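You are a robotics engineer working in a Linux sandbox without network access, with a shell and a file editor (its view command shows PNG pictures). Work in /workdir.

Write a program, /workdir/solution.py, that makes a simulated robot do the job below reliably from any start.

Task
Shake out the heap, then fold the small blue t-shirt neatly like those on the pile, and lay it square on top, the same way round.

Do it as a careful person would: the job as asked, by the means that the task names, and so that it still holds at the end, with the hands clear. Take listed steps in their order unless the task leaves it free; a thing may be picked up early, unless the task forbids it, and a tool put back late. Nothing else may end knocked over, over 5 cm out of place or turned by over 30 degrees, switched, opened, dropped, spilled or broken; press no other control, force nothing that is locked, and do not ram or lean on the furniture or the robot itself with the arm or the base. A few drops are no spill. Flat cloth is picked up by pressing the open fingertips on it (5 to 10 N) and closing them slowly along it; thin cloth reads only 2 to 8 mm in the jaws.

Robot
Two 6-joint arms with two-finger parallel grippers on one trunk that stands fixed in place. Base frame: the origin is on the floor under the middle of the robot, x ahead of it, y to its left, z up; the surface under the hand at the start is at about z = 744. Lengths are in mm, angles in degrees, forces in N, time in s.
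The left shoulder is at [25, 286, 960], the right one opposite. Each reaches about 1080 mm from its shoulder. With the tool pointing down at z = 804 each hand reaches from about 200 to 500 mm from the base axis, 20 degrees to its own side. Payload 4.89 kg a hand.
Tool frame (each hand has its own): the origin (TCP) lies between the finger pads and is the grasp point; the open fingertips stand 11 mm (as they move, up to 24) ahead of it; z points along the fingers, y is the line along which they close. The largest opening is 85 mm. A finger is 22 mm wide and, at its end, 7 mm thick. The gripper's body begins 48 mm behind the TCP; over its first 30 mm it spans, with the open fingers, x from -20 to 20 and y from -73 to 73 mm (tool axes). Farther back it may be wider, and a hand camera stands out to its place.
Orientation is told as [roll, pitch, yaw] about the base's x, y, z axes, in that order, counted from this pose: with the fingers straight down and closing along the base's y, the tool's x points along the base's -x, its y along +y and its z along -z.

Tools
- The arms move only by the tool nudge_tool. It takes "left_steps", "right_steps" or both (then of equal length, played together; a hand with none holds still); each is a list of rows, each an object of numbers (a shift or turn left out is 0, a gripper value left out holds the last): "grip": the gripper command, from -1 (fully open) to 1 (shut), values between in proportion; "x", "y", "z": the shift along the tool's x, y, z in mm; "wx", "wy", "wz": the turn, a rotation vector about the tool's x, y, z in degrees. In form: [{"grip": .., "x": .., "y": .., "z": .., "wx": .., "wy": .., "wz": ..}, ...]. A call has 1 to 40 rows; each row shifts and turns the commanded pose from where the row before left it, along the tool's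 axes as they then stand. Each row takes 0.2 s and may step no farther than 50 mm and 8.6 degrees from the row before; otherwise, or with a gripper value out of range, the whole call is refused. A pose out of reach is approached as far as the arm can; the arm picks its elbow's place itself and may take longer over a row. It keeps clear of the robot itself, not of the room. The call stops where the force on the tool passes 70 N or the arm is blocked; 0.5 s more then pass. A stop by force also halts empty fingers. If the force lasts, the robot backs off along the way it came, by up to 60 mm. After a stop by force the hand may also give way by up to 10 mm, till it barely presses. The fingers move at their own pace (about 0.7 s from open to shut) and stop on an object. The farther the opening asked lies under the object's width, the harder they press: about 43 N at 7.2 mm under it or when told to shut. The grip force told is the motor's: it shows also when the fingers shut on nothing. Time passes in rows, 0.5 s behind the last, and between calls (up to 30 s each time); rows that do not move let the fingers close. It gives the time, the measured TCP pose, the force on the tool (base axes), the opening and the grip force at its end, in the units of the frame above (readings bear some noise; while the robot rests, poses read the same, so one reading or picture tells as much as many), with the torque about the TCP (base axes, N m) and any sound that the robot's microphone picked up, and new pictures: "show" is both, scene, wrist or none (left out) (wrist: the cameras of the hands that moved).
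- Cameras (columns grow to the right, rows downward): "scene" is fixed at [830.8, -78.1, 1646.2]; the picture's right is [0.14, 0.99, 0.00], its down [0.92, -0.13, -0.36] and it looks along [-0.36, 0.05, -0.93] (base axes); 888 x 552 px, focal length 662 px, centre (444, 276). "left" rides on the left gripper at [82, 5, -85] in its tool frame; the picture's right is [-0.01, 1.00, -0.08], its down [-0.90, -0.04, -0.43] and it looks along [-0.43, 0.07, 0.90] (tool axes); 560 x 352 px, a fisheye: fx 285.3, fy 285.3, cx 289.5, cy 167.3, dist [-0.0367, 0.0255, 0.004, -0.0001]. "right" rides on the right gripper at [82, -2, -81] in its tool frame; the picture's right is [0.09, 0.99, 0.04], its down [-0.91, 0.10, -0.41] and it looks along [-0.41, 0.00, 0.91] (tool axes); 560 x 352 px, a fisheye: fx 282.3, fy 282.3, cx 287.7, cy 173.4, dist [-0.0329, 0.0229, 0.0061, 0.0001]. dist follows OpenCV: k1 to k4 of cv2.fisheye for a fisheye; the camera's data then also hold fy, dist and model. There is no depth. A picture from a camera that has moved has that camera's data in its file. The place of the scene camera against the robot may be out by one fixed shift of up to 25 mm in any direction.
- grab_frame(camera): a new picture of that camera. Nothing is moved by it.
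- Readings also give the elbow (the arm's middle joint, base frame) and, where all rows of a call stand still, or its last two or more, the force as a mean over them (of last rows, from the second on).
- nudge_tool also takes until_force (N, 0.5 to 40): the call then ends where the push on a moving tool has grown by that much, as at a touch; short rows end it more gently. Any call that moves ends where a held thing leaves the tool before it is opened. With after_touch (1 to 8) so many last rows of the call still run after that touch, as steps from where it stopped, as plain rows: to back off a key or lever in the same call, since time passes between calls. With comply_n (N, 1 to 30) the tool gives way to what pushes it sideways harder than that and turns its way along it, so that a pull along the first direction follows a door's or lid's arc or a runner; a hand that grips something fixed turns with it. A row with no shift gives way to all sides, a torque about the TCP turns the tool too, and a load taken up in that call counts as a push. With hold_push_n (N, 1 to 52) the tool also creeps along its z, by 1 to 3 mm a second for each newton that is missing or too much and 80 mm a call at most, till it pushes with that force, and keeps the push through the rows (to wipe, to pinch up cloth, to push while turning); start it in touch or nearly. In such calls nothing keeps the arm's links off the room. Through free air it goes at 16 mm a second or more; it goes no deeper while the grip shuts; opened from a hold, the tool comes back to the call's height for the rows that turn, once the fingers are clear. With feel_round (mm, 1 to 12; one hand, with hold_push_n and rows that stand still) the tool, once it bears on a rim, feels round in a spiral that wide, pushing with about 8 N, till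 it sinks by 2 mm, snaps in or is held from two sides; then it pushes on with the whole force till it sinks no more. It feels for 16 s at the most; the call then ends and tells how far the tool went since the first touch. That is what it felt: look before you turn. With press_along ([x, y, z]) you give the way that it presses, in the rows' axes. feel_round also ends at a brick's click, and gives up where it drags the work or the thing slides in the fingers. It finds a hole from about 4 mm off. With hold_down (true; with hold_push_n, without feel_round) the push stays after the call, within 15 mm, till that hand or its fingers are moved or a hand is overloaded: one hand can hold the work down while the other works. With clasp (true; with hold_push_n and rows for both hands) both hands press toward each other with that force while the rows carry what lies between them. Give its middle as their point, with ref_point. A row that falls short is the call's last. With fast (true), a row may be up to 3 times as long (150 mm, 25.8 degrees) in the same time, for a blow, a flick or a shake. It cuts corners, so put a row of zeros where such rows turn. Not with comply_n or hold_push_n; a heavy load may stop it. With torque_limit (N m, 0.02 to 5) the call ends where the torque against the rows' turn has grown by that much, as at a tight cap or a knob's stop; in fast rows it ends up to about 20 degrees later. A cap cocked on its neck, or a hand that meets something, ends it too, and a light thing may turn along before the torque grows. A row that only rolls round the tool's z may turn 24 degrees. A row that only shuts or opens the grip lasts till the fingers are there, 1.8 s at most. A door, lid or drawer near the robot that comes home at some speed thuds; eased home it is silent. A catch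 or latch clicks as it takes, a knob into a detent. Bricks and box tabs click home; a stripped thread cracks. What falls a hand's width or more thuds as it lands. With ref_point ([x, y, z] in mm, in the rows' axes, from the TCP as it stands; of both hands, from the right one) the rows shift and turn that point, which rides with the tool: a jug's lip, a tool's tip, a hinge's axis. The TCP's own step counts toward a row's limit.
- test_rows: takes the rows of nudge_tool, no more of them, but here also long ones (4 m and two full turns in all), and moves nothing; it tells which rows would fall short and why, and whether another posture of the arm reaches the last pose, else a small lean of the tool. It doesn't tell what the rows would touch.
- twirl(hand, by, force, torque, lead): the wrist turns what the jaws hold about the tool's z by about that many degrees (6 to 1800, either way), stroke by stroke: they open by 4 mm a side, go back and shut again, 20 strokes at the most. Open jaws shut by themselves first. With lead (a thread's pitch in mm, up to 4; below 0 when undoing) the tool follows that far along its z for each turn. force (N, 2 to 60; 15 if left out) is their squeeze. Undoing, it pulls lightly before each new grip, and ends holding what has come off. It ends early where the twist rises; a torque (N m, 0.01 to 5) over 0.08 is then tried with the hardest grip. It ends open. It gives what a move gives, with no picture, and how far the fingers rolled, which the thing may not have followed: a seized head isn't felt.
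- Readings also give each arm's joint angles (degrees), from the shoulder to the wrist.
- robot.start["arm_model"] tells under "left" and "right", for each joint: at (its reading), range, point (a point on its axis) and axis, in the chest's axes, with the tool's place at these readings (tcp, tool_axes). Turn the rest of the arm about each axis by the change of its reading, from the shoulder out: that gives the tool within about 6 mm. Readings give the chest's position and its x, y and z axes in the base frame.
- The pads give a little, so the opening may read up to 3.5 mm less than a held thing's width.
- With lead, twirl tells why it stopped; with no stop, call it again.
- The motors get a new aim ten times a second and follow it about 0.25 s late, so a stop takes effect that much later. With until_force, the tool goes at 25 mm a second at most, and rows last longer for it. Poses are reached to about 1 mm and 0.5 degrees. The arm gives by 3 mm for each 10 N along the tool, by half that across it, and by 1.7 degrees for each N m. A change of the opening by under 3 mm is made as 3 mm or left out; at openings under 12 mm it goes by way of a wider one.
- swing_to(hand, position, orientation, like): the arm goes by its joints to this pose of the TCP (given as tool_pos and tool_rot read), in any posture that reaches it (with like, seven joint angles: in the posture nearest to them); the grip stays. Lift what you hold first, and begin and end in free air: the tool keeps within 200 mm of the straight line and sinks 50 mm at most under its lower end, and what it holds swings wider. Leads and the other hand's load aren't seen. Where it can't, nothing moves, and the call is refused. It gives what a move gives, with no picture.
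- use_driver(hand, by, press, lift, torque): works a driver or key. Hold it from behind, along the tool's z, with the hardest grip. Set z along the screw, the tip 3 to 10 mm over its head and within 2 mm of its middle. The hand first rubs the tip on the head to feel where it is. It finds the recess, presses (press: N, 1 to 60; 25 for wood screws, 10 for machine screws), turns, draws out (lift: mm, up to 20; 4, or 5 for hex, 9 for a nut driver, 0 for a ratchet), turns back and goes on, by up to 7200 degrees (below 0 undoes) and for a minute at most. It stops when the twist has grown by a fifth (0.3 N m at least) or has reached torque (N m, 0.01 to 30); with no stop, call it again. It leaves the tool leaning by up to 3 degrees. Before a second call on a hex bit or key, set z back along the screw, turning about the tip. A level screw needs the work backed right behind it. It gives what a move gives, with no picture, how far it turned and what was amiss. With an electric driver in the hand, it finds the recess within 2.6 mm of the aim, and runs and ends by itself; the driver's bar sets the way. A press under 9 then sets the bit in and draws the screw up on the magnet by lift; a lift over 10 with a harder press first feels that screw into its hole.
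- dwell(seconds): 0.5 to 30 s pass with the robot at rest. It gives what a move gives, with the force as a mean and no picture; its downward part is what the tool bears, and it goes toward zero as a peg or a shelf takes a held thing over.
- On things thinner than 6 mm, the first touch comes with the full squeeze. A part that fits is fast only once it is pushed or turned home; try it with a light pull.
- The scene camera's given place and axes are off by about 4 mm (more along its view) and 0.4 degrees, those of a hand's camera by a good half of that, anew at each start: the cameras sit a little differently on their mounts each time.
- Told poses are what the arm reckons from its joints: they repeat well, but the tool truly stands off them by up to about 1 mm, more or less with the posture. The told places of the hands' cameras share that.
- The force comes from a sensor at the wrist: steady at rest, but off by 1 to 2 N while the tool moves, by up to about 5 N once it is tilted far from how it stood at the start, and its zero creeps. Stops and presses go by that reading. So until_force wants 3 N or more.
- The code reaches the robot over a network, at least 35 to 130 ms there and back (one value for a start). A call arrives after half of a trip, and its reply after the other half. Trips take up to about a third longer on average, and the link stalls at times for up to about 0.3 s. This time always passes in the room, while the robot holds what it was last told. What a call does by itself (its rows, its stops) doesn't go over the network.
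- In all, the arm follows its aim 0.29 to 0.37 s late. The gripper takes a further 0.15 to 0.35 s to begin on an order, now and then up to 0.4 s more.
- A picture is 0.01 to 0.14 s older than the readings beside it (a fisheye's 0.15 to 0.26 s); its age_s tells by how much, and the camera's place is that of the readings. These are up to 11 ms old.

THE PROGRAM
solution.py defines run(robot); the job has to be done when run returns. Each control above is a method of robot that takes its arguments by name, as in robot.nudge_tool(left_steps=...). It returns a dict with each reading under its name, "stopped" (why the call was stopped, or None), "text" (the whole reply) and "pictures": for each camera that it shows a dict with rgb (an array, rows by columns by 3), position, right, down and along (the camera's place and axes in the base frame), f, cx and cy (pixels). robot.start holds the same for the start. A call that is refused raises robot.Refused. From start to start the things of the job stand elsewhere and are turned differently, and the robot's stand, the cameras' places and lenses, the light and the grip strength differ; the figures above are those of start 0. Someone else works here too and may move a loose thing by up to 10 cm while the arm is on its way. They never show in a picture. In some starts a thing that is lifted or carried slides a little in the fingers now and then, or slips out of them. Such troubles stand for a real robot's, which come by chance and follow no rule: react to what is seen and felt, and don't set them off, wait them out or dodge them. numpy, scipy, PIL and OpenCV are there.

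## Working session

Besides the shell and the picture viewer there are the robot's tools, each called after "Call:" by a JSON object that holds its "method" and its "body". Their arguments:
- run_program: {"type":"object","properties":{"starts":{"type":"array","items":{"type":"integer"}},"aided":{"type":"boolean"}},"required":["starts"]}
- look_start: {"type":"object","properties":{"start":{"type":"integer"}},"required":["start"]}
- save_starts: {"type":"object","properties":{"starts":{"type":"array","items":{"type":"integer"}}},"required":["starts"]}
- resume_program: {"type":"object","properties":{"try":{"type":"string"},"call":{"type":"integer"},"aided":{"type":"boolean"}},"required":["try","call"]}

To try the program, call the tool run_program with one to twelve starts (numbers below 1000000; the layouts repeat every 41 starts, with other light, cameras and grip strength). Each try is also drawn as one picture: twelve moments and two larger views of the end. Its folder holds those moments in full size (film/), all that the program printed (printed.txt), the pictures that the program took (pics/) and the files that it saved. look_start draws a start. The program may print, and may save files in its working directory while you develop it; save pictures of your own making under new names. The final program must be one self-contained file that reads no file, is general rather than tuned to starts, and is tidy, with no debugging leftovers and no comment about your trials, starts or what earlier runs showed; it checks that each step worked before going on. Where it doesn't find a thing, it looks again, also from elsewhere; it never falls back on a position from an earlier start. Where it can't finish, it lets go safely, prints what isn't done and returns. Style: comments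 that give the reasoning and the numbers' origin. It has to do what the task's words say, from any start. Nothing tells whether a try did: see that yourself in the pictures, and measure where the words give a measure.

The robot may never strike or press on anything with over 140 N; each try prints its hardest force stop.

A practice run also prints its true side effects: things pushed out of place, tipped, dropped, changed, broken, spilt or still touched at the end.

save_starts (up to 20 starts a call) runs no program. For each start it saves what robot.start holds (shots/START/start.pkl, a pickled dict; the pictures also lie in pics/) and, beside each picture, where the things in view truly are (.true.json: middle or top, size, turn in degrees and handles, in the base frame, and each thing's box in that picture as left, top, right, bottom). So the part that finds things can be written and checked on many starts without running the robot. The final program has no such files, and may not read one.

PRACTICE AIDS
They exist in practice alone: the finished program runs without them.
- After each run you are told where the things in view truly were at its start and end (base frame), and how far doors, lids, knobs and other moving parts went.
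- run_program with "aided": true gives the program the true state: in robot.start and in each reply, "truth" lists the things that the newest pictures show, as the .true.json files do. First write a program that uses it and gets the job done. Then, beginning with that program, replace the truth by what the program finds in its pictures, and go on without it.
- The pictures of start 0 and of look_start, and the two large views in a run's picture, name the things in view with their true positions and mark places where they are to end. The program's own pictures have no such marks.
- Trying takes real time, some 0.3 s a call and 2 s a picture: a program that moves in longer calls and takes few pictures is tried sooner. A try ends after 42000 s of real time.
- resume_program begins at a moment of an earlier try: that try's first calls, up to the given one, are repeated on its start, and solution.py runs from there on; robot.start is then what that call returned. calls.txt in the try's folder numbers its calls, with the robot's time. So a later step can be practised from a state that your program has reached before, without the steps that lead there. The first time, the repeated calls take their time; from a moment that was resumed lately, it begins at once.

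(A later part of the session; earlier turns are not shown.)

```bash
cd /workdir; cat src/a_geo.py src/b_arm.py src/c_body.py src/d_room.py
```

```text
import collections
import contextlib
import itertools

import cv2
import numpy as np
from scipy import ndimage as ndi
from scipy.spatial import cKDTree
from scipy.spatial.transform import Rotation

HANDS = ("left", "right")
LEFT, RIGHT = 0, 1
DOWN = np.diag([-1.0, 1.0, -1.0])  # tool axes at roll = pitch = yaw = 0
UP = np.array([0.0, 0.0, 1.0])


class Trouble(Exception):
    """A step did not work; the caller looks again and decides anew."""


# ---------------------------------------------------------------- geometry

def norm(v):
    return np.linalg.norm(v, axis=-1)


def dot(a, b):
    return np.einsum("...i,...i->...", a, b)


def unit(v):
    v = np.asarray(v, float)
    return v / np.maximum(norm(v), 1e-9)[..., None]


def heading(v):
    return float(np.degrees(np.arctan2(v[1], v[0])))


def toward(degrees):
    return np.array([np.cos(np.radians(degrees)), np.sin(np.radians(degrees))])


def wrap(degrees):
    return (degrees + 180.0) % 360.0 - 180.0


def turned(points, degrees):
    """Points (2D or 3D) turned about the vertical through the origin."""
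    c, s = toward(degrees)
    out = np.array(points, float)
    out[..., :2] = out[..., :2] @ np.array([[c, s], [-s, c]])
    return out


class Frame:
    """A place and a heading on the table."""

    def __init__(self, origin, angle):
        self.origin, self.angle = np.asarray(origin, float), angle

    def place(self, points):
        return self.origin + turned(points, self.angle)

    def local(self, points):
        return turned(points - self.origin, -self.angle)


def project(cam, points):
    """Pixels of base-frame points; what lies behind the lens lands far outside."""
    d = np.asarray(points, float) - cam["position"]
    x, y, z = (d @ np.asarray(cam[k]) for k in ("right", "down", "along"))
    r = np.maximum(np.hypot(x, y), 1e-9)
    angle = np.arctan2(r, z)
    if cam.get("model") == "fisheye":
        bent = angle * np.polyval([*cam["dist"][::-1], 1.0], angle ** 2)
    else:
        bent = np.tan(np.minimum(angle, 1.45))
    scale = np.where(angle < 1.45, bent, 50.0) / r
    return np.stack([cam["cx"] + cam["f"] * x * scale,
                     cam["cy"] + cam.get("fy", cam["f"]) * y * scale], -1)


def sample(image, pixels):
    """Image values at a 2D array of pixels, zero outside the picture."""
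    pixels = pixels.astype(np.float32)
    return cv2.remap(image, pixels[..., 0], pixels[..., 1], cv2.INTER_LINEAR)


# ---------------------------------------------------------------- the arms
# A hand's pose is six numbers: the place of the shut fingertips, the lean of the
# fingers toward x and y (degrees), and the spin about the vertical.

TIP = 24.0  # shut fingertips ahead of the TCP
# Link sizes from robot.start["arm_model"]; the left arm mirrors the right one.
ARM_BASE = np.array([60.0, -420.0, 960.0])
UPPER_ARM, FOREARM, SHOULDER_OUT, WRIST_OUT, WRIST, HAND = 425.0, 392.0, 138.0, 134.0, 100.0, 242.3
# Capsules: foot, shoulder, upper arm, elbow, forearm, two wrist housings, gripper,
# knuckles, fingers, camera. They touch about where test_rows says that the links meet.
LINK_RADII = np.array([65.0, 62, 50, 62, 42, 44, 44, 44, 24, 14, 26])


def tool_axes(pose):
    flat = np.reshape(pose, (-1, 6))
    lean = Rotation.from_rotvec(flat[:, [4, 3, 5]] * [1, -1, 0], degrees=True)
    spin = Rotation.from_rotvec(flat[:, 5:] * UP, degrees=True)
    return ((lean * spin).as_matrix() @ DOWN).reshape(np.shape(pose)[:-1] + (3, 3))


def pose_of(tcp, axes, spin_near):
    z = axes[:, 2]
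    lean = unit(z[:2]) * np.degrees(np.arccos(np.clip(-z[2], -1, 1)))
    rest = DOWN @ tool_axes([0, 0, 0, *lean, 0]).T @ axes @ DOWN
    return np.array([*(tcp + TIP * z), *lean, spin_near + wrap(heading(rest[:, 0]) - spin_near)])


def posture(hand, poses):
    """Inverse kinematics, elbow up. Gives the capsules' ends (n, 11, 2, 3) and the
    room left to each limit of the arm (mm or degrees, negative when past it)."""
    mirror = np.array([1.0, 1.0 if hand == RIGHT else -1.0, 1.0])
    x, y, z = np.moveaxis(tool_axes(poses), -1, 0) * mirror
    tcp = poses[:, :3] * mirror - TIP * z
    head = tcp - HAND * z
    out = head - ARM_BASE
    radius = norm(out[:, :2])
    pan = np.arctan2(out[:, 1], out[:, 0]) - np.arcsin(np.minimum(WRIST_OUT / radius, 1))
    ahead = np.stack([np.cos(pan), np.sin(pan), 0 * pan], -1)
    side = np.cross(UP, ahead)
    link = unit(np.cross(z, side))
    wrist2 = head - WRIST * link
    wrist1 = wrist2 - WRIST_OUT * side
    far, high = dot(wrist1 - ARM_BASE, ahead), wrist1[:, 2] - ARM_BASE[2]
    reach = np.hypot(far, high)
    bend = np.arccos(np.clip((reach ** 2 - UPPER_ARM ** 2 - FOREARM ** 2)
                             / (2 * UPPER_ARM * FOREARM), -1, 1))
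    lift = np.arctan2(far, high) - np.arctan2(FOREARM * np.sin(bend),
                                              UPPER_ARM + FOREARM * np.cos(bend))
    base = ARM_BASE + 0 * tcp
    elbow = base + UPPER_ARM * (np.sin(lift)[:, None] * ahead + np.cos(lift)[:, None] * UP)
    pitch = np.degrees(lift + bend + np.arctan2(link[:, 2], dot(link, ahead)))
    swing = np.degrees(np.arcsin(dot(z, side)))
    about = np.degrees(pan) - mirror[1] * poses[:, 5]
    roll = about + wrap(np.degrees(np.arctan2(dot(np.cross(x, link), z), -dot(link, x))) - about)
    ends = np.array([
        (base - 150 * UP, base), (base, base + 180 * side),
        (base + SHOULDER_OUT * side, elbow + SHOULDER_OUT * side), (elbow + 180 * side, elbow),
        (elbow, wrist1), (wrist1 - 12 * side, wrist2), (wrist2 - 20 * link, head),
        (head - 20 * z, tcp - 110 * z), (tcp - 60 * z - 45 * y, tcp - 60 * z + 45 * y),
        (tcp - 50 * z, tcp + 10 * z), (tcp - 95 * z - 45 * x, tcp - 92 * z + 84 * x)])
    room = np.stack([806 - reach, reach - 215, radius - 230, pitch + 55, 260 - pitch,
                     65 - abs(swing), 168 - abs(roll), np.degrees(lift) + 40], -1)
    return np.moveaxis(ends, 2, 0) * mirror, room


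def gaps(ends_a, radii_a, ends_b, radii_b):
    """For each capsule of a, its distance to the nearest capsule of b."""
    a, b = ends_a[..., :, None, :, :], ends_b[..., None, :, :, :]
    u, v = a[..., 1, :] - a[..., 0, :], b[..., 1, :] - b[..., 0, :]
    w = a[..., 0, :] - b[..., 0, :]
    uu, uv, vv, uw, vw = dot(u, u), dot(u, v), dot(v, v), dot(u, w), dot(v, w)
    s = np.clip((uv * vw - vv * uw) / (uu * vv - uv ** 2 + 1e-6), 0, 1)
    t = np.clip((uv * s + vw) / vv, 0, 1)
    s = np.clip((uv * t - uw) / uu, 0, 1)
    return (norm(w + s[..., None] * u - t[..., None] * v) - radii_b).min(-1) - radii_a


class Planner:
    """Bends a two-handed path until both arms keep clear of each other and the room."""

    FIXED = 1e3  # weight of a number that must stay as given

    def __init__(self, table):
        self.table = table
        self.airer = None

    def shortfall(self, path):
        """By how much each margin is missed at each of the (n, 2, 6) poses."""
        arms = [posture(hand, path[:, hand]) for hand in (LEFT, RIGHT)]
        apart = gaps(arms[LEFT][0][:, 1:], LINK_RADII[1:], arms[RIGHT][0][:, 3:], LINK_RADII[3:])
        room = [apart - np.where(LINK_RADII[1:] >= 50, 55, 35)]
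        for ends, limits in arms:
            over = (ends[..., 2].min(-1) - LINK_RADII - self.table)[:, [5, 7, 8, 10]]
            room += [limits, over - [70, 45, 12, 35],
                     gaps(ends[:, 6:], LINK_RADII[6:], ends[:, :3], LINK_RADII[:3]) - 40]
            if self.airer:
                points = np.linspace(ends[:, 3:, 0], ends[:, 3:, 1], 9) - [*self.airer.origin, self.table]
                room.append(airer_distance(turned(points, -self.airer.angle)).min(0) - LINK_RADII[3:] - 50)
        return np.maximum(-np.concatenate(room, -1), 0)

    def refine(self, path, wish, weight, level=None, evenness=1.0):
        """Damped least squares on the distance from the wish, on unevenness and on missed
        margins. level is {pose number: hands whose jaws must slant as wished}.
        Gives the path, its cost and its largest shortfall."""
        n = len(path)
        free = (weight < self.FIXED).ravel()
        steps = np.diff(np.eye(n), axis=0)
        stiff = np.kron(steps.T @ steps, np.diag(np.tile([0.04, 0.04, 0.04, 0.3, 0.3, 0.2], 2) ** 2))
        stiff = evenness ** 2 * stiff + np.diag(np.where(free, weight.ravel(), 0) ** 2)
        levelled, slant = np.zeros((n, 2)), tool_axes(wish)[..., 2, 1]
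        for index, hands in (level or {}).items():
            levelled[index, hands] = 100.0

        def faults(paths):
            short = self.shortfall(paths.reshape(-1, 2, 6)).reshape(paths.shape[:-2] + (-1,))
            return np.concatenate([short, levelled * (tool_axes(paths)[..., 2, 1] - slant)], -1)

        def cost(x, fault):
            return (fault ** 2).sum() + (x - wish).ravel() @ stiff @ (x - wish).ravel()

        fault, damping = faults(path), 0.03
        now = cost(path, fault)
        for _ in range(40):
            slope = (faults(path + 0.05 * np.eye(12).reshape(12, 1, 2, 6)) - fault) / 0.05
            hessian = stiff.copy()
            for i in range(n):
                hessian[12 * i:12 * i + 12, 12 * i:12 * i + 12] += slope[:, i] @ slope[:, i].T
            gradient = dot(slope, fault).T.ravel() + stiff @ (path - wish).ravel()
            hessian, step, gain = hessian[np.ix_(free, free)], np.zeros(12 * n), 0.0
            while gain <= 0 and damping < 1e3:
                step[free] = np.linalg.solve(hessian + damping * np.eye(free.sum()), -gradient[free])
                trial = path + step.reshape(path.shape) * min(1, 25 / (abs(step).max() + 1e-9))
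                trial_fault = faults(trial)
                gain = now - cost(trial, trial_fault)
                damping *= 0.3 if gain > 0 else 5
            if gain > 0:
                path, fault, now = trial, trial_fault, now - gain
            if gain <= 0.002 * now:
                break
        return path, now, abs(fault).max()


# ---------------------------------------------------------------- moving

ROW_TIME = 0.2
FULL_OPEN = 85.0
PARKED = np.array([150.0, -60.0, 1080.0, 0.0, 0.0, 60.0])  # right hand, over the robot's own bench


class Body:
    """The two arms: plans paths, plays them as rows and keeps the commanded poses."""

    def __init__(self, robot, table):
        self.robot = robot
        self.reply = robot.start
        self.planner = Planner(table)
        self.aim = np.zeros((2, 6))
        self.aim = self.measured()

    def reading(self, name):
        return np.array([self.reply[f"{hand}_{name}"] for hand in HANDS], float)

    def measured(self):
        axes = Rotation.from_euler("xyz", self.reading("tool_rot"), degrees=True).as_matrix() @ DOWN
        return np.array([pose_of(*hand) for hand in zip(self.reading("tool_pos"), axes, self.aim[:, 5])])

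    def picture(self, camera):
        return self.robot.grab_frame(camera=camera)["pictures"][camera]

    def send(self, rows, **options):
        self.reply = self.robot.nudge_tool(**{f"{HANDS[h]}_steps": r for h, r in rows.items()}, **options)

    def play(self, path, speed=225.0, opening=None, **options):
        """Goes through the (n, 2, 6) poses at that speed (mm/s); opening is {hand: mm}."""
        opening = opening or {}
        path = np.concatenate([self.aim[None], path])
        hands = [h for h in (LEFT, RIGHT) if h in opening or np.ptp(path[:, h], axis=0).max() > 0.01]
        if not hands:
            return
        shifts, turns = self.steps(path)
        if not options.get("fast"):
            rows = np.maximum(norm(shifts) / (speed * ROW_TIME), norm(turns) / 7.8).max(1) + 1e-6
            clock = np.concatenate([[0], np.cumsum(rows)])
            ticks = np.linspace(0, clock[-1], int(np.ceil(clock[-1])) + 1)
            path = np.apply_along_axis(lambda values: np.interp(ticks, clock, values), 0, path)
            shifts, turns = self.steps(path)
        rows = {h: as_rows(shifts[:, h], turns[:, h]) for h in hands}
        for hand, width in opening.items():
            rows[hand][0].update(grip_row(width))
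        for first in range(0, len(shifts), 40):
            self.send({h: r[first:first + 40] for h, r in rows.items()}, **options)
            self.aim = path[min(first + 40, len(shifts))].copy()
            # A hand that runs out of a quick move reads up to 10 mm behind its aim.
            if self.reply["stopped"] or norm((self.measured() - self.aim)[:, :3]).max() > 15:
                self.aim = self.measured()
                if "until_force" in options and self.reply["stopped"]:
                    return
                raise Trouble(self.reply["stopped"] or "a hand fell short of its aim")

    @staticmethod
    def steps(path):
        """Shifts and turns from pose to pose, in the tool's axes."""
        axes = tool_axes(path)
        back = axes[:-1].swapaxes(-1, -2)
        shifts = (back @ np.diff(path[..., :3] - TIP * axes[..., 2], axis=0)[..., None])[..., 0]
        turns = Rotation.from_matrix((back @ axes[1:]).reshape(-1, 3, 3)).as_rotvec(degrees=True)
        return shifts, turns.reshape(shifts.shape)

    def in_reach(self, path):
        """Whether the robot itself agrees that it can follow the poses from where it is."""
        picks = np.unique(np.linspace(0, len(path) - 1, 40).round().astype(int))
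        shifts, turns = self.steps(np.concatenate([self.aim[None], path[picks]]))
        rows = {f"{hand}_steps": as_rows(shifts[:, h], turns[:, h]) for h, hand in enumerate(HANDS)}
        return "fall short" not in self.robot.test_rows(**rows)["text"]

    def settle(self, seconds=0.5):
        """Rests in free air, where the hands stand at their aims."""
        self.reply = self.robot.dwell(seconds=seconds)
        self.aim = self.measured()

    def shifted(self, hands, shift):
        poses = self.aim.copy()
        poses[hands, :3] += shift
        return poses

    def route(self, start, goal):
        """A clear way between two pairs of poses for empty hands, or None."""
        count = int(max(norm((goal - start)[:, :3]).max() / 50, abs(goal - start)[:, 3:].max() / 15)) + 4
        shares = np.linspace(0, 1, count)[:, None, None]
        moving = abs(goal - start).max(1) > 0.01
        for rise, give_way in ((60, 0), (60, 150), (250, 300)):
            wish = start + (goal - start) * shares
            bulge = np.sin(np.pi * shares[:, 0]) ** 0.5
            wish[:, :, 2] += bulge * np.minimum([rise, 60], 0.5 * norm((goal - start)[:, :2]) + give_way)
            wish[:, RIGHT, :2] += give_way * bulge * unit(PARKED[:2] - wish[:, RIGHT, :2])
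            weight = np.tile([0.01, 0.01, 0.1, 0.01, 0.01, 0.01], (count, 2, 1))
            weight[[0, -1]] = Planner.FIXED
            if not give_way:
                weight[:, ~moving] = Planner.FIXED
            path = self.planner.refine(wish, wish, weight)[0]
            short = self.planner.shortfall(path).max(1)
            if short[1:-1].max() <= max(8, short[0]):
                return path
        return None

    def travel(self, goal, opening=None):
        path = self.route(self.aim, np.array(goal))
        if path is None:
            raise Trouble("no clear way for the arms")
        self.play(path[1:], opening=opening)

    def aim_camera(self, eye, lean, spin=0.0):
        """Brings the left camera to the place eye, the right hand out of its view."""
        pose = np.array([0, 0, 0, *lean, spin], float)
        pose[:3] = eye - tool_axes(pose) @ [80, 0, -83 - TIP]  # the camera's place on the hand
        wish = np.array([[pose, PARKED]])
        weight = np.array([[[0.05, 0.05, 0.02, 0.2, 0.2, 0.2], [Planner.FIXED] * 6]])
        self.travel(self.planner.refine(wish, wish, weight)[0][0], opening={LEFT: FULL_OPEN})
        self.settle()  # pictures are up to 0.26 s older than their poses
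        return self.picture("left")


def as_rows(shifts, turns):
    return [dict(zip(("x", "y", "z", "wx", "wy", "wz"), row)) for row in np.hstack([shifts, turns]).tolist()]


def grip_row(width):
    return {"grip": float(1 - 2 * width / FULL_OPEN)}


# ---------------------------------------------------------------- the airer

# Its bars about the crossing of the side that faces the table (z from the table top),
# triangulated from pictures: two slanted poles, two top rails, two middle rails.
AIRER = np.array([[[0, 0, -22], [-211, 0, 553]], [[0, 0, -22], [211, 0, 553]],
                  [[-211, 0, 553], [-211, -600, 553]], [[211, 0, 553], [211, -600, 553]],
                  [[-128, 0, 318], [-128, -600, 318]], [[128, 0, 318], [128, -600, 318]]], float)


def airer_distance(points):
    """From the wedge that the bars enclose, in the airer's own frame; negative inside."""
    x, y, z = np.moveaxis(points, -1, 0)
    beyond = np.stack([y, z - 553, 0.939 * abs(x) - 0.344 * (z + 22)], -1)
    return norm(np.maximum(beyond, 0)) + np.minimum(beyond.max(-1), 0)


def find_airer(cams, table):
    """Places the airer's bars where all pictures show thin white lines."""
    lines = []
    for cam in cams:
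        pale = cv2.GaussianBlur(cam["rgb"].min(-1).astype(np.float32), (0, 0), 1.0)
        lines.append(np.minimum(cv2.morphologyEx(pale, cv2.MORPH_TOPHAT, np.ones((21, 21))), 70))
    shares = np.linspace(0.05, 1, 16)[:, None]
    marks = np.concatenate([a + (b - a) * shares * (1 if i < 2 else 0.2)  # washing hides the rails
                            for i, (a, b) in enumerate(AIRER[:4])])
    best = np.array([650.0, -170.0, 0.0])
    for span, step, blur in ((200, 10, 4.0), (16, 4, 1.5)):
        shifts = np.arange(-span, span + 1.0, step)
        places = np.array([(best[0] + x, best[1] + y, table) for x in shifts for y in shifts])
        images = [cv2.GaussianBlur(line, (0, 0), blur) for line in lines]
        yaws = best[2] + np.linspace(-1, 1, 9) * (2 + span / 20)
        scores = np.array([sum(sample(image, project(cam, places[:, None] + turned(marks, yaw))).mean(1)
                               for image, cam in zip(images, cams)) for yaw in yaws])
        i, j = np.unravel_index(scores.argmax(), scores.shape)
        best = np.array([*places[j, :2], yaws[i]])
    return Frame(best[:2], best[2]), scores.max()
```

```bash
cd /workdir; cat src/e_view.py src/f_shirt.py src/g_hands.py src/h_lay.py
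```

```text
# ---------------------------------------------------------------- the table from above

CELL = 2.0  # mm a cell of the top view
CORNER = np.array([150.0, -300.0])  # base-frame place of its first cell
CELLS = (480, 680)


def to_cell(points):
    return (np.asarray(points)[..., :2] - CORNER) / CELL


def blueness(rgb):
    """Above zero on blue and teal cloth, below on wood, whatever the brightness."""
    r, g, b = np.moveaxis(cv2.GaussianBlur(rgb.astype(np.float32), (0, 0), 0.7), -1, 0)
    return (b - r) / (r + g + b + 30)


class TopView:
    """Pictures laid onto a level plane, less what the arms hide."""

    def __init__(self, shots, height):
        self.points = np.moveaxis(np.indices(CELLS), 0, -1) * CELL + CORNER
        plane = np.dstack([self.points, np.full(CELLS, height)])
        best = np.zeros(CELLS, np.float32)
        self.rgb = np.zeros(CELLS + (3,), np.uint8)
        for cam, poses in shots:
            pixels = project(cam, plane)
            quality = sample(self.clear_part(cam, poses), pixels)
            self.rgb[quality > best] = sample(cam["rgb"], pixels)[quality > best]
            best = np.maximum(best, quality)
        self.seen = best > 2
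        self.blue = blueness(self.rgb)

    @staticmethod
    def clear_part(cam, poses):
        """For each pixel, its distance from the picture's rim and from the arms."""
        clear = np.zeros(cam["rgb"].shape[:2], np.uint8)
        clear[1:-1, 1:-1] = 1
        balls = []
        for hand in (LEFT, RIGHT):
            ends, axes = posture(hand, poses[hand][None])[0][0], tool_axes(poses[hand])
            links = list(zip(ends, LINK_RADII))
            if norm(cam["position"] - poses[hand, :3]) < 200:  # its own hand: only the open fingers show
                links = links[:7] + [(poses[hand, :3] + np.array(ends) * [1, side, 1] @ axes.T, radius)
                                     for side in (-1, 1) for ends, radius in
                                     (([[0, 47, -20], [0, 50, -55]], 15), ([[0, 72, -60], [0, 30, -68]], 19))]
            balls += [(centre, radius) for (a, b), radius in links for centre in np.linspace(a, b, 12)]
        for centre, radius in balls:
            size = 1.1 * cam["f"] * np.arcsin(min(1, radius / norm(centre - cam["position"])))
            cv2.circle(clear, tuple(map(int, project(cam, centre))), int(size), 0, -1)
        return cv2.distanceTransform(clear, cv2.DIST_L2, 3)

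    def cloths(self, without=None):
        """Masks of the blue things, with their prints filled in; without are points round one to leave out."""
        wood = np.median(self.blue[self.seen & (self.blue < 0.03)])
        sure = self.seen & (self.blue > 0.06)
        if sure.sum() < 500:
            return []
        mask = self.seen & (self.blue > max(0.0, (wood + np.median(self.blue[sure])) / 2))
        if without is not None:
            hull = cv2.convexHull(to_cell(without)[:, ::-1].round().astype(np.int32))
            mask = cv2.fillConvexPoly(mask.astype(np.uint8), hull, 0) > 0
        labels, count = ndi.label(ndi.binary_fill_holes(ndi.binary_opening(mask)))
        found = [labels == i + 1 for i in range(count) if (sure & (labels == i + 1)).sum() * CELL ** 2 > 6000]
        return found


def outline(mask):
    """A mask's rim as base-frame points 2 mm apart, anticlockwise from above."""
    rim = max(cv2.findContours(mask.astype(np.uint8), cv2.RETR_EXTERNAL, cv2.CHAIN_APPROX_NONE)[0], key=len)
    rim = ndi.gaussian_filter1d(rim[:, 0, ::-1] * CELL + CORNER, 1.0, axis=0, mode="wrap")
    return resampled(rim if cv2.contourArea(rim.astype(np.float32), True) > 0 else rim[::-1], 2.0)


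def resampled(loop, spacing):
    loop = np.vstack([loop, loop[:1]])
    run = np.concatenate([[0], np.cumsum(norm(np.diff(loop, axis=0)))])
    at = np.linspace(0, run[-1], int(run[-1] / spacing), endpoint=False)
    return np.stack([np.interp(at, run, loop[:, k]) for k in (0, 1)], -1)


# ---------------------------------------------------------------- the shirt

def stroke(corners):
    """A stretch of outline as complex points 2 mm apart."""
    corners = np.array(corners, float) @ [1, 1j]
    run = np.concatenate([[0], np.cumsum(abs(np.diff(corners)))])
    return np.interp(np.linspace(0, run[-1], int(run[-1] / 2) + 1), run, corners)


def both_sides(half):
    return [(along, -aside) for along, aside in half[:0:-1]] + half


# The cut of the shirt, measured on pictures of it lying flat: first along it toward
# the collar, then to the left. Both stretches run anticlockwise, as outlines do.
LENGTH, HALF_BODY, HALF_SPAN = 430.0, 156.0, 247.0
NECKLINE = [(-14, 0), (-12, 22), (-7, 42), (0, 54), (-10, 64)]
YOKE = stroke(both_sides(NECKLINE + [(-31, 108)]))
COLLAR = stroke(both_sides(NECKLINE + [(-14, 72)]))
HEM = stroke(both_sides([(0, 0), (0, -HALF_BODY), (110, -HALF_BODY)]))


class Cloth:
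    """One blue thing in a top view."""

    def __init__(self, view, mask):
        self.points = view.points[mask]
        self.middle = self.points.mean(0)
        self.area = mask.sum() * CELL ** 2
        self.rim = outline(mask)
        self.whole = view.seen[ndi.binary_dilation(mask, iterations=2)].all()
        self.printed = view.points[ndi.binary_erosion(mask) & (view.blue < 0.25 * np.median(view.blue[mask]))]
        self.print_area = len(self.printed) * CELL ** 2

    def nearest(self, point):
        return self.rim[norm(self.rim - point).argmin()]

    def inward(self, point):
        return unit(self.points[norm(self.points - point) < 45].mean(0) - point)

    def ends(self):
        """The two points of the rim that are farthest apart."""
        apart = norm(self.rim[:, None] - self.rim)
        return self.rim[list(np.unravel_index(apart.argmax(), apart.shape))]

    def tips(self):
        """Points of the rim that stick out, the boldest first."""
        radius = norm(self.rim - self.middle)
        bold = radius - 0.6 * ndi.gaussian_filter1d(radius, 25, mode="wrap")
        peaks = np.flatnonzero(bold == ndi.maximum_filter1d(bold, 25, mode="wrap"))
        return self.rim[peaks[np.argsort(-bold[peaks])]]

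    def matches(self, part):
        """Where a stretch of the cut fits the rim: (misfit in mm, frame), the best first."""
        rim, tree, shape = self.rim @ [1, 1j], cKDTree(self.rim), part - part.mean()

        def laid_on(points):
            middle = points.mean(-1, keepdims=True)
            turn = np.exp(1j * np.angle((points - middle) @ shape.conj()))[..., None]
            return middle + turn * shape, turn

        stretches = rim[(np.arange(len(rim))[:, None] + np.arange(len(part))) % len(rim)]
        rough = abs(laid_on(stretches)[0] - stretches).mean(1)
        found = []
        for points in stretches[rough == ndi.minimum_filter1d(rough, 21, mode="wrap")]:
            for _ in range(25):
                laid, (turn,) = laid_on(points)
                misfit, closest = tree.query(np.c_[laid.real, laid.imag])
                points = rim[closest]
            origin = laid[0] - turn * part[0]
            found.append((np.sqrt(np.mean(misfit ** 2)), Frame([origin.real, origin.imag], np.angle(turn, deg=True))))
        return sorted(found, key=lambda match: match[0])


class Oblong(Frame):
    """A folded shirt: its frame lies midway between its ends and sides and heads for the collar."""

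    def __init__(self, rim, rough_angle):
        angles = rough_angle + np.arange(-30, 31, 3)
        super().__init__(rim.mean(0), min(angles, key=lambda a: np.ptp(turned(rim, -a), axis=0).prod()))
        for _ in range(3):
            along, aside = self.local(rim).T
            self.length, centre = np.ptp(along), (along.min() + along.max()) / 2
            mid = abs(along - centre) < self.length / 2 - 35  # the corners are rounded
            left, right = (np.polyfit(along[part] - centre, aside[part], 1)
                           for part in (mid & (aside > 0), mid & (aside < 0)))
            self.origin = self.place([centre, (left + right)[1] / 2])
            self.angle += np.degrees((left + right)[0] / 2)
        self.width, self.taper = (left - right)[1], (left - right)[0] * self.length
        self.bulge = abs(aside).max() - self.width / 2


# ---------------------------------------------------------------- handling cloth

TABLE_GUESS = 744.0  # from the brief; the true height is felt at the start
HOVER = 70.0  # fingertips over the cloth before a pinch and after letting go
BOTH = [LEFT, RIGHT]


def filled(corners, step=70.0):
    """The poses (..., 6) with more in between, at most step mm or 20 degrees apart."""
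    corners = np.array(corners, float)
    poses = [corners[0]]
    for a, b in zip(corners, corners[1:]):
        count = max(norm((b - a)[..., :3]).max() / step, abs(b - a)[..., 3:].max() / 20)
        poses += list(np.linspace(a, b, int(count) + 2)[1:])
    return np.array(poses)


class Handler(Body):
    """Pinching, carrying and laying down cloth."""

    @property
    def table(self):
        return self.planner.table

    def feel_table(self, spot):
        """Touches bare table with the shut left fingers."""
        self.travel([[*spot, TABLE_GUESS + 30, 0, 0, 0], PARKED], opening={LEFT: 0.0})
        self.play([self.shifted([LEFT], -60 * UP)], speed=15, until_force=5)
        if not self.reply["stopped"]:
            raise Trouble("the table was not felt")
        self.settle()
        self.planner.table = self.aim[LEFT, 2]
        self.play([self.shifted([LEFT], 30 * UP)])

    def plan_carry(self, tracks, closings, twists=(0,)):
        """The best way to pinch and carry. tracks is {hand: (n, 6) wished poses}, with heights
        over the table and spins from that of the pinch, where they start; closings is {hand:
        the heading along which its jaws should close}, give or take one of twists.
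        Gives (cost, path) with a hovering pose added at each end, or None."""
        hands = list(tracks)
        count = len(tracks[hands[0]]) + 2
        wish = np.tile([self.aim[LEFT], PARKED], (count, 1, 1))
        weight = np.full(wish.shape, Planner.FIXED)
        for hand, track in tracks.items():
            wish[:, hand] = track[[0, *range(count - 2), -1]] + [0, 0, self.table, 0, 0, 0]
            wish[[0, -1], hand, :3] -= HOVER * tool_axes(track[[0, -1]])[..., 2]
            weight[:, hand, 3:] = [0.04, 0.04, 0.08]  # in the air the hands may lean as they need
            weight[[1, -2], hand, 3:] = [0.18, 0.18, 0.3]
            weight[:2, hand, 5] = Planner.FIXED
        choices = [[(spin, twist) for twist in twists for spin in wrap(closings[hand]) + twist + np.arange(-450, 451, 180)
                    if abs(spin + wish[:, hand, 5] - (15, 50)[hand]).max() < 175] for hand in hands]
        tried = []
        for choice in itertools.product(*choices):
            guess = wish.copy()
            guess[:, hands, 5] += [spin for spin, _ in choice]
            # A quick trial on four poses picks the spins worth planning in full.
            few = [1, count // 3, 2 * count // 3, count - 2]
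            _, cost, short = self.planner.refine(guess[few], guess[few], weight[few], level={0: hands}, evenness=0.3)
            extra = sum(0.1 * twist ** 2 for _, twist in choice) + 0.05 * abs(guess[0] - self.aim)[:, 5].max()
            tried.append((cost + extra + 20 * short, extra, guess))
        plans = []
        for _, extra, guess in sorted(tried, key=lambda t: t[0])[:5]:
            path, cost, short = self.planner.refine(guess, guess, weight, level={1: hands})
            way = self.route(self.aim, path[0]) if short < 8 else None
            if way is not None and self.in_reach(np.concatenate([way, path])):
                plans.append((cost + extra, path))
            if len(plans) == 2 or plans and plans[0][0] < 40:
                break
        return min(plans, key=lambda plan: plan[0], default=None)

    def pinch(self, path, hands, opening, height, sweep=np.zeros((2, 2)), push=7):
        """Goes to the first two poses of a planned carry and pinches the cloth there; from that
        height over the table the hands feel their way down. They move by sweep as they close."""
        path = path[:2] - np.pad(sweep, ((0, 0), (0, 4)))
        self.travel(path[0], opening={hand: opening for hand in hands})
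        near = path[1].copy()
        near[hands, 2] += height
        self.play([near], speed=150)
        sinking = hands
        while sinking:
            low = self.aim.copy()
            low[sinking, 2] = path[1, sinking, 2] - 4
            self.play([low], speed=20, until_force=5)
            stop = self.reply["stopped"]
            sinking = [h for h in sinking if len(sinking) > 1 and stop and f"({HANDS[h]}" not in stop
                       and self.aim[h, 2] > path[1, h, 2] + 6]
        widths = np.linspace(opening, 0, int(opening / 8) + 1)[1:]
        swept = self.aim + np.pad(sweep, ((0, 0), (0, 4)))
        shifts, turns = self.steps(np.linspace(self.aim, swept, len(widths) + 1))
        self.send({h: [{**row, **grip_row(width)} for row, width in zip(as_rows(shifts[:, h], turns[:, h]), widths)]
                   + [{}] * 3 * bool(sweep.any()) for h in hands}, hold_push_n=push)
        self.aim = swept
        # The press moved the aim along the fingers: to where they are, plus 2 mm that the arm gives.
        for hand in hands:
            along = tool_axes(self.aim[hand])[:, 2]
            self.aim[hand, :3] += along * ((self.measured() - self.aim)[hand, :3] @ along + 2)
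        self.check_hold(hands)

    def check_hold(self, hands):
        if self.reading("grip_width")[hands].min() < 0.8:
            raise Trouble("the cloth is not in the jaws")

    def let_go(self, hands, opening=26.0):
        self.send({hand: [grip_row(opening)] for hand in hands})


class Laying:
    """How a shirt that hangs between the hands is laid down. Distances count from where the hands
    end, toward the side where the cloth then lies. course is the hands' way as (distance, height).
    ground lists (distance, toward the left hand) points that must be on free table, later those
    that the right hand must reach afterwards; angles are the headings allowed from hand to hand."""

    def __init__(self, course, ground=(), later=(), angles=(), lean=30.0):
        self.course, self.lean, self.angles = np.array(course, float), lean, angles
        self.ground = resampled(np.array(ground, float), 50) if ground else None
        self.later = np.array(later, float)


# A planned two-handed carry: its poses up to hanging over the site and from there, and the cloth's turn.
Carry = collections.namedtuple("Carry", "cost lift down site turn")


def pair_poses(middles, spans, first_angle):
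    """Both hands' poses from those of the point between them, whose spin is the pair's turn."""
    half = np.zeros(middles.shape)
    half[..., :2] = np.moveaxis(toward(first_angle + middles[..., 5]), 0, -1) * np.asarray(spans)[..., None] / 2
    return np.stack([middles + half, middles - half], -2)


class Layer(Handler):
    """Picks a shirt up at two points and lays it down anew."""

    pile = None

    def sites(self, laying, span, side):
        """Free places for a laying, the handiest first, as frames at the hands' end."""
        grid = np.array(list(itertools.product(range(310, 800, 20), range(200, 700, 20), laying.angles)), float)

        def placed(points):
            trails, lines = toward(grid[:, 2] - 90 * side).T[:, None], toward(grid[:, 2]).T[:, None]
            return grid[:, None, :2] + points[:, :1] * trails + points[:, 1:] * lines

        # The table's near edge runs at x = 220 to 300; the pile reaches 140 mm from its middle.
        ground = placed(laying.ground)
        grid = grid[((ground[..., 0] > 295) & (norm(ground - self.pile.origin) > 165)).all(1)]
        middles = np.zeros((len(grid), len(laying.course), 6))
        middles[..., :2] = placed(laying.course * [1, 0])
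        middles[..., 2], middles[..., 5] = self.table + laying.course[:, 1], grid[:, 2:]
        poses = pair_poses(middles, span, 0.0)
        poses[..., 5] = [-45, 90]  # the cameras away from each other
        short = norm(self.planner.shortfall(poses.reshape(-1, 2, 6)).reshape(len(grid), -1))
        far = norm(np.maximum(norm(placed(laying.later) - ARM_BASE[:2]) - 900, 0))  # from there on it has to lean
        ranked = grid[np.argsort(0.4 * short + far + 0.4 * abs(grid[:, 2] - np.mean(laying.angles)))]
        while len(ranked):
            yield Frame(ranked[0, :2], ranked[0, 2] - 90 * side)
            ranked = ranked[norm((ranked - ranked[0]) * [1, 1, 4]) > 50]

    def pair_plans(self, left, right, closings, trail, laying, twists, span=None, site=None, leans=np.zeros((2, 2))):
        """Ways to pinch at two points and to lay down with the cloth on the side that trail now
        points to. span is the hands' distance by then, if they are to pull the cloth taut; leans
        are those of the pinch, which then turn with the cloth."""
        angle, apart = 85 + wrap(heading(left - right) - 85), norm(left - right)
        if abs(angle - 85) > 130:  # the arms would cross
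            return
        side = np.sign(trail @ toward(angle - 90))
        for frame in [site] if site else itertools.islice(self.sites(laying, span or apart, side), 6):
            swing = 85 + wrap(frame.angle + 90 * side - 85) - angle
            course = np.array([[*frame.place([d, 0]), h, 0, 0, swing] for d, h in laying.course])
            course[-1, 3:5] = laying.lean * toward(frame.angle)
            start = np.array([*(left + right) / 2, 0, 0, 0, 0])
            # Rising over the cloth peels it off the table instead of dragging it.
            top = np.array([*start[:2] + np.clip((course[0, :2] - start[:2]) @ trail, 0, 150) * trail,
                            course[0, 2], 0, 0, 0])
            lift = filled([start, top, course[0]] if site else [start, course[0]])
            middles = np.vstack([lift, filled(course)[1:]])
            poses = pair_poses(middles, np.where(np.arange(len(middles)) < len(lift), apart, span or apart), angle)
            poses[..., 3:5] += [turned(leans, turn) for turn in middles[:, 5]]
            plan = self.plan_carry({h: poses[:, h] for h in BOTH}, dict(zip(BOTH, closings)), twists)
            if plan:
                yield Carry(plan[0], plan[1][:len(lift) + 1], plan[1][len(lift) + 1:], frame, swing)
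                if plan[0] < 300:
                    return

    def fold_over(self, grips, goals, twists, opening=32):
        """Pinches at the grips, the left hand's first, and takes them over to the goals. On two
        straight slopes the lifted cloth hangs plumb, so that it doesn't pull at what lies."""
        shares = np.linspace(0, 1, 9)[:, None]
        tracks = {}
        for hand, (grip, goal) in enumerate(zip(grips, goals)):
            way = goal - grip
            heights = np.minimum(np.minimum(shares, 1 - shares), 0.44) * norm(way) + 14 * shares
            tracks[hand] = np.hstack([grip + shares * way, heights, -30 * shares ** 2 * unit(way), 0 * shares])
        plan = self.plan_carry(tracks, {h: heading(goals[h] - grips[h]) for h in tracks}, twists)
        if not plan:
            raise Trouble("the fold is out of reach")
        self.pinch(plan[1], list(tracks), opening, 14)
        self.lay(plan[1][2:], list(tracks), 150)

    def lay(self, path, hands, speed=225.0):
        self.play(path[:-1], speed)
        self.check_hold(hands)
        self.let_go(hands)
        self.play(path[-1:], speed)

    def put_down(self):
        """After trouble: what a hand still holds is lowered onto free table, and the hands rise."""
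        self.settle()
        holding = [h for h in BOTH if 0.8 < self.reading("grip_width")[h] < 20]
        high = self.aim[holding, 2].max(initial=0) - self.table
        if high > 100:
            goal = np.array([[600, 750, self.table + 300, 0, 0, 0], PARKED])
            goal[holding] = self.aim[holding]
            goal[holding, :3] += [520, 400 - 60 * (RIGHT in holding), self.table + 40] - self.aim[holding, :3].mean(0)
            goal = self.planner.refine(goal[None], goal[None], np.full((1, 2, 6), 0.1))[0][0]
            with contextlib.suppress(Trouble):
                self.travel(goal)
            self.expected = self.aim[holding, :2].mean(0)
        self.let_go(BOTH)
        self.play([self.shifted(self.aim[:, 2] < self.table + 130, 60 * UP)])


def cheapest(plans):
    plan = min(plans, key=lambda plan: plan.cost, default=None)
    if plan is None:
        raise Trouble("the shirt is out of the two hands' reach")
    return plan
```

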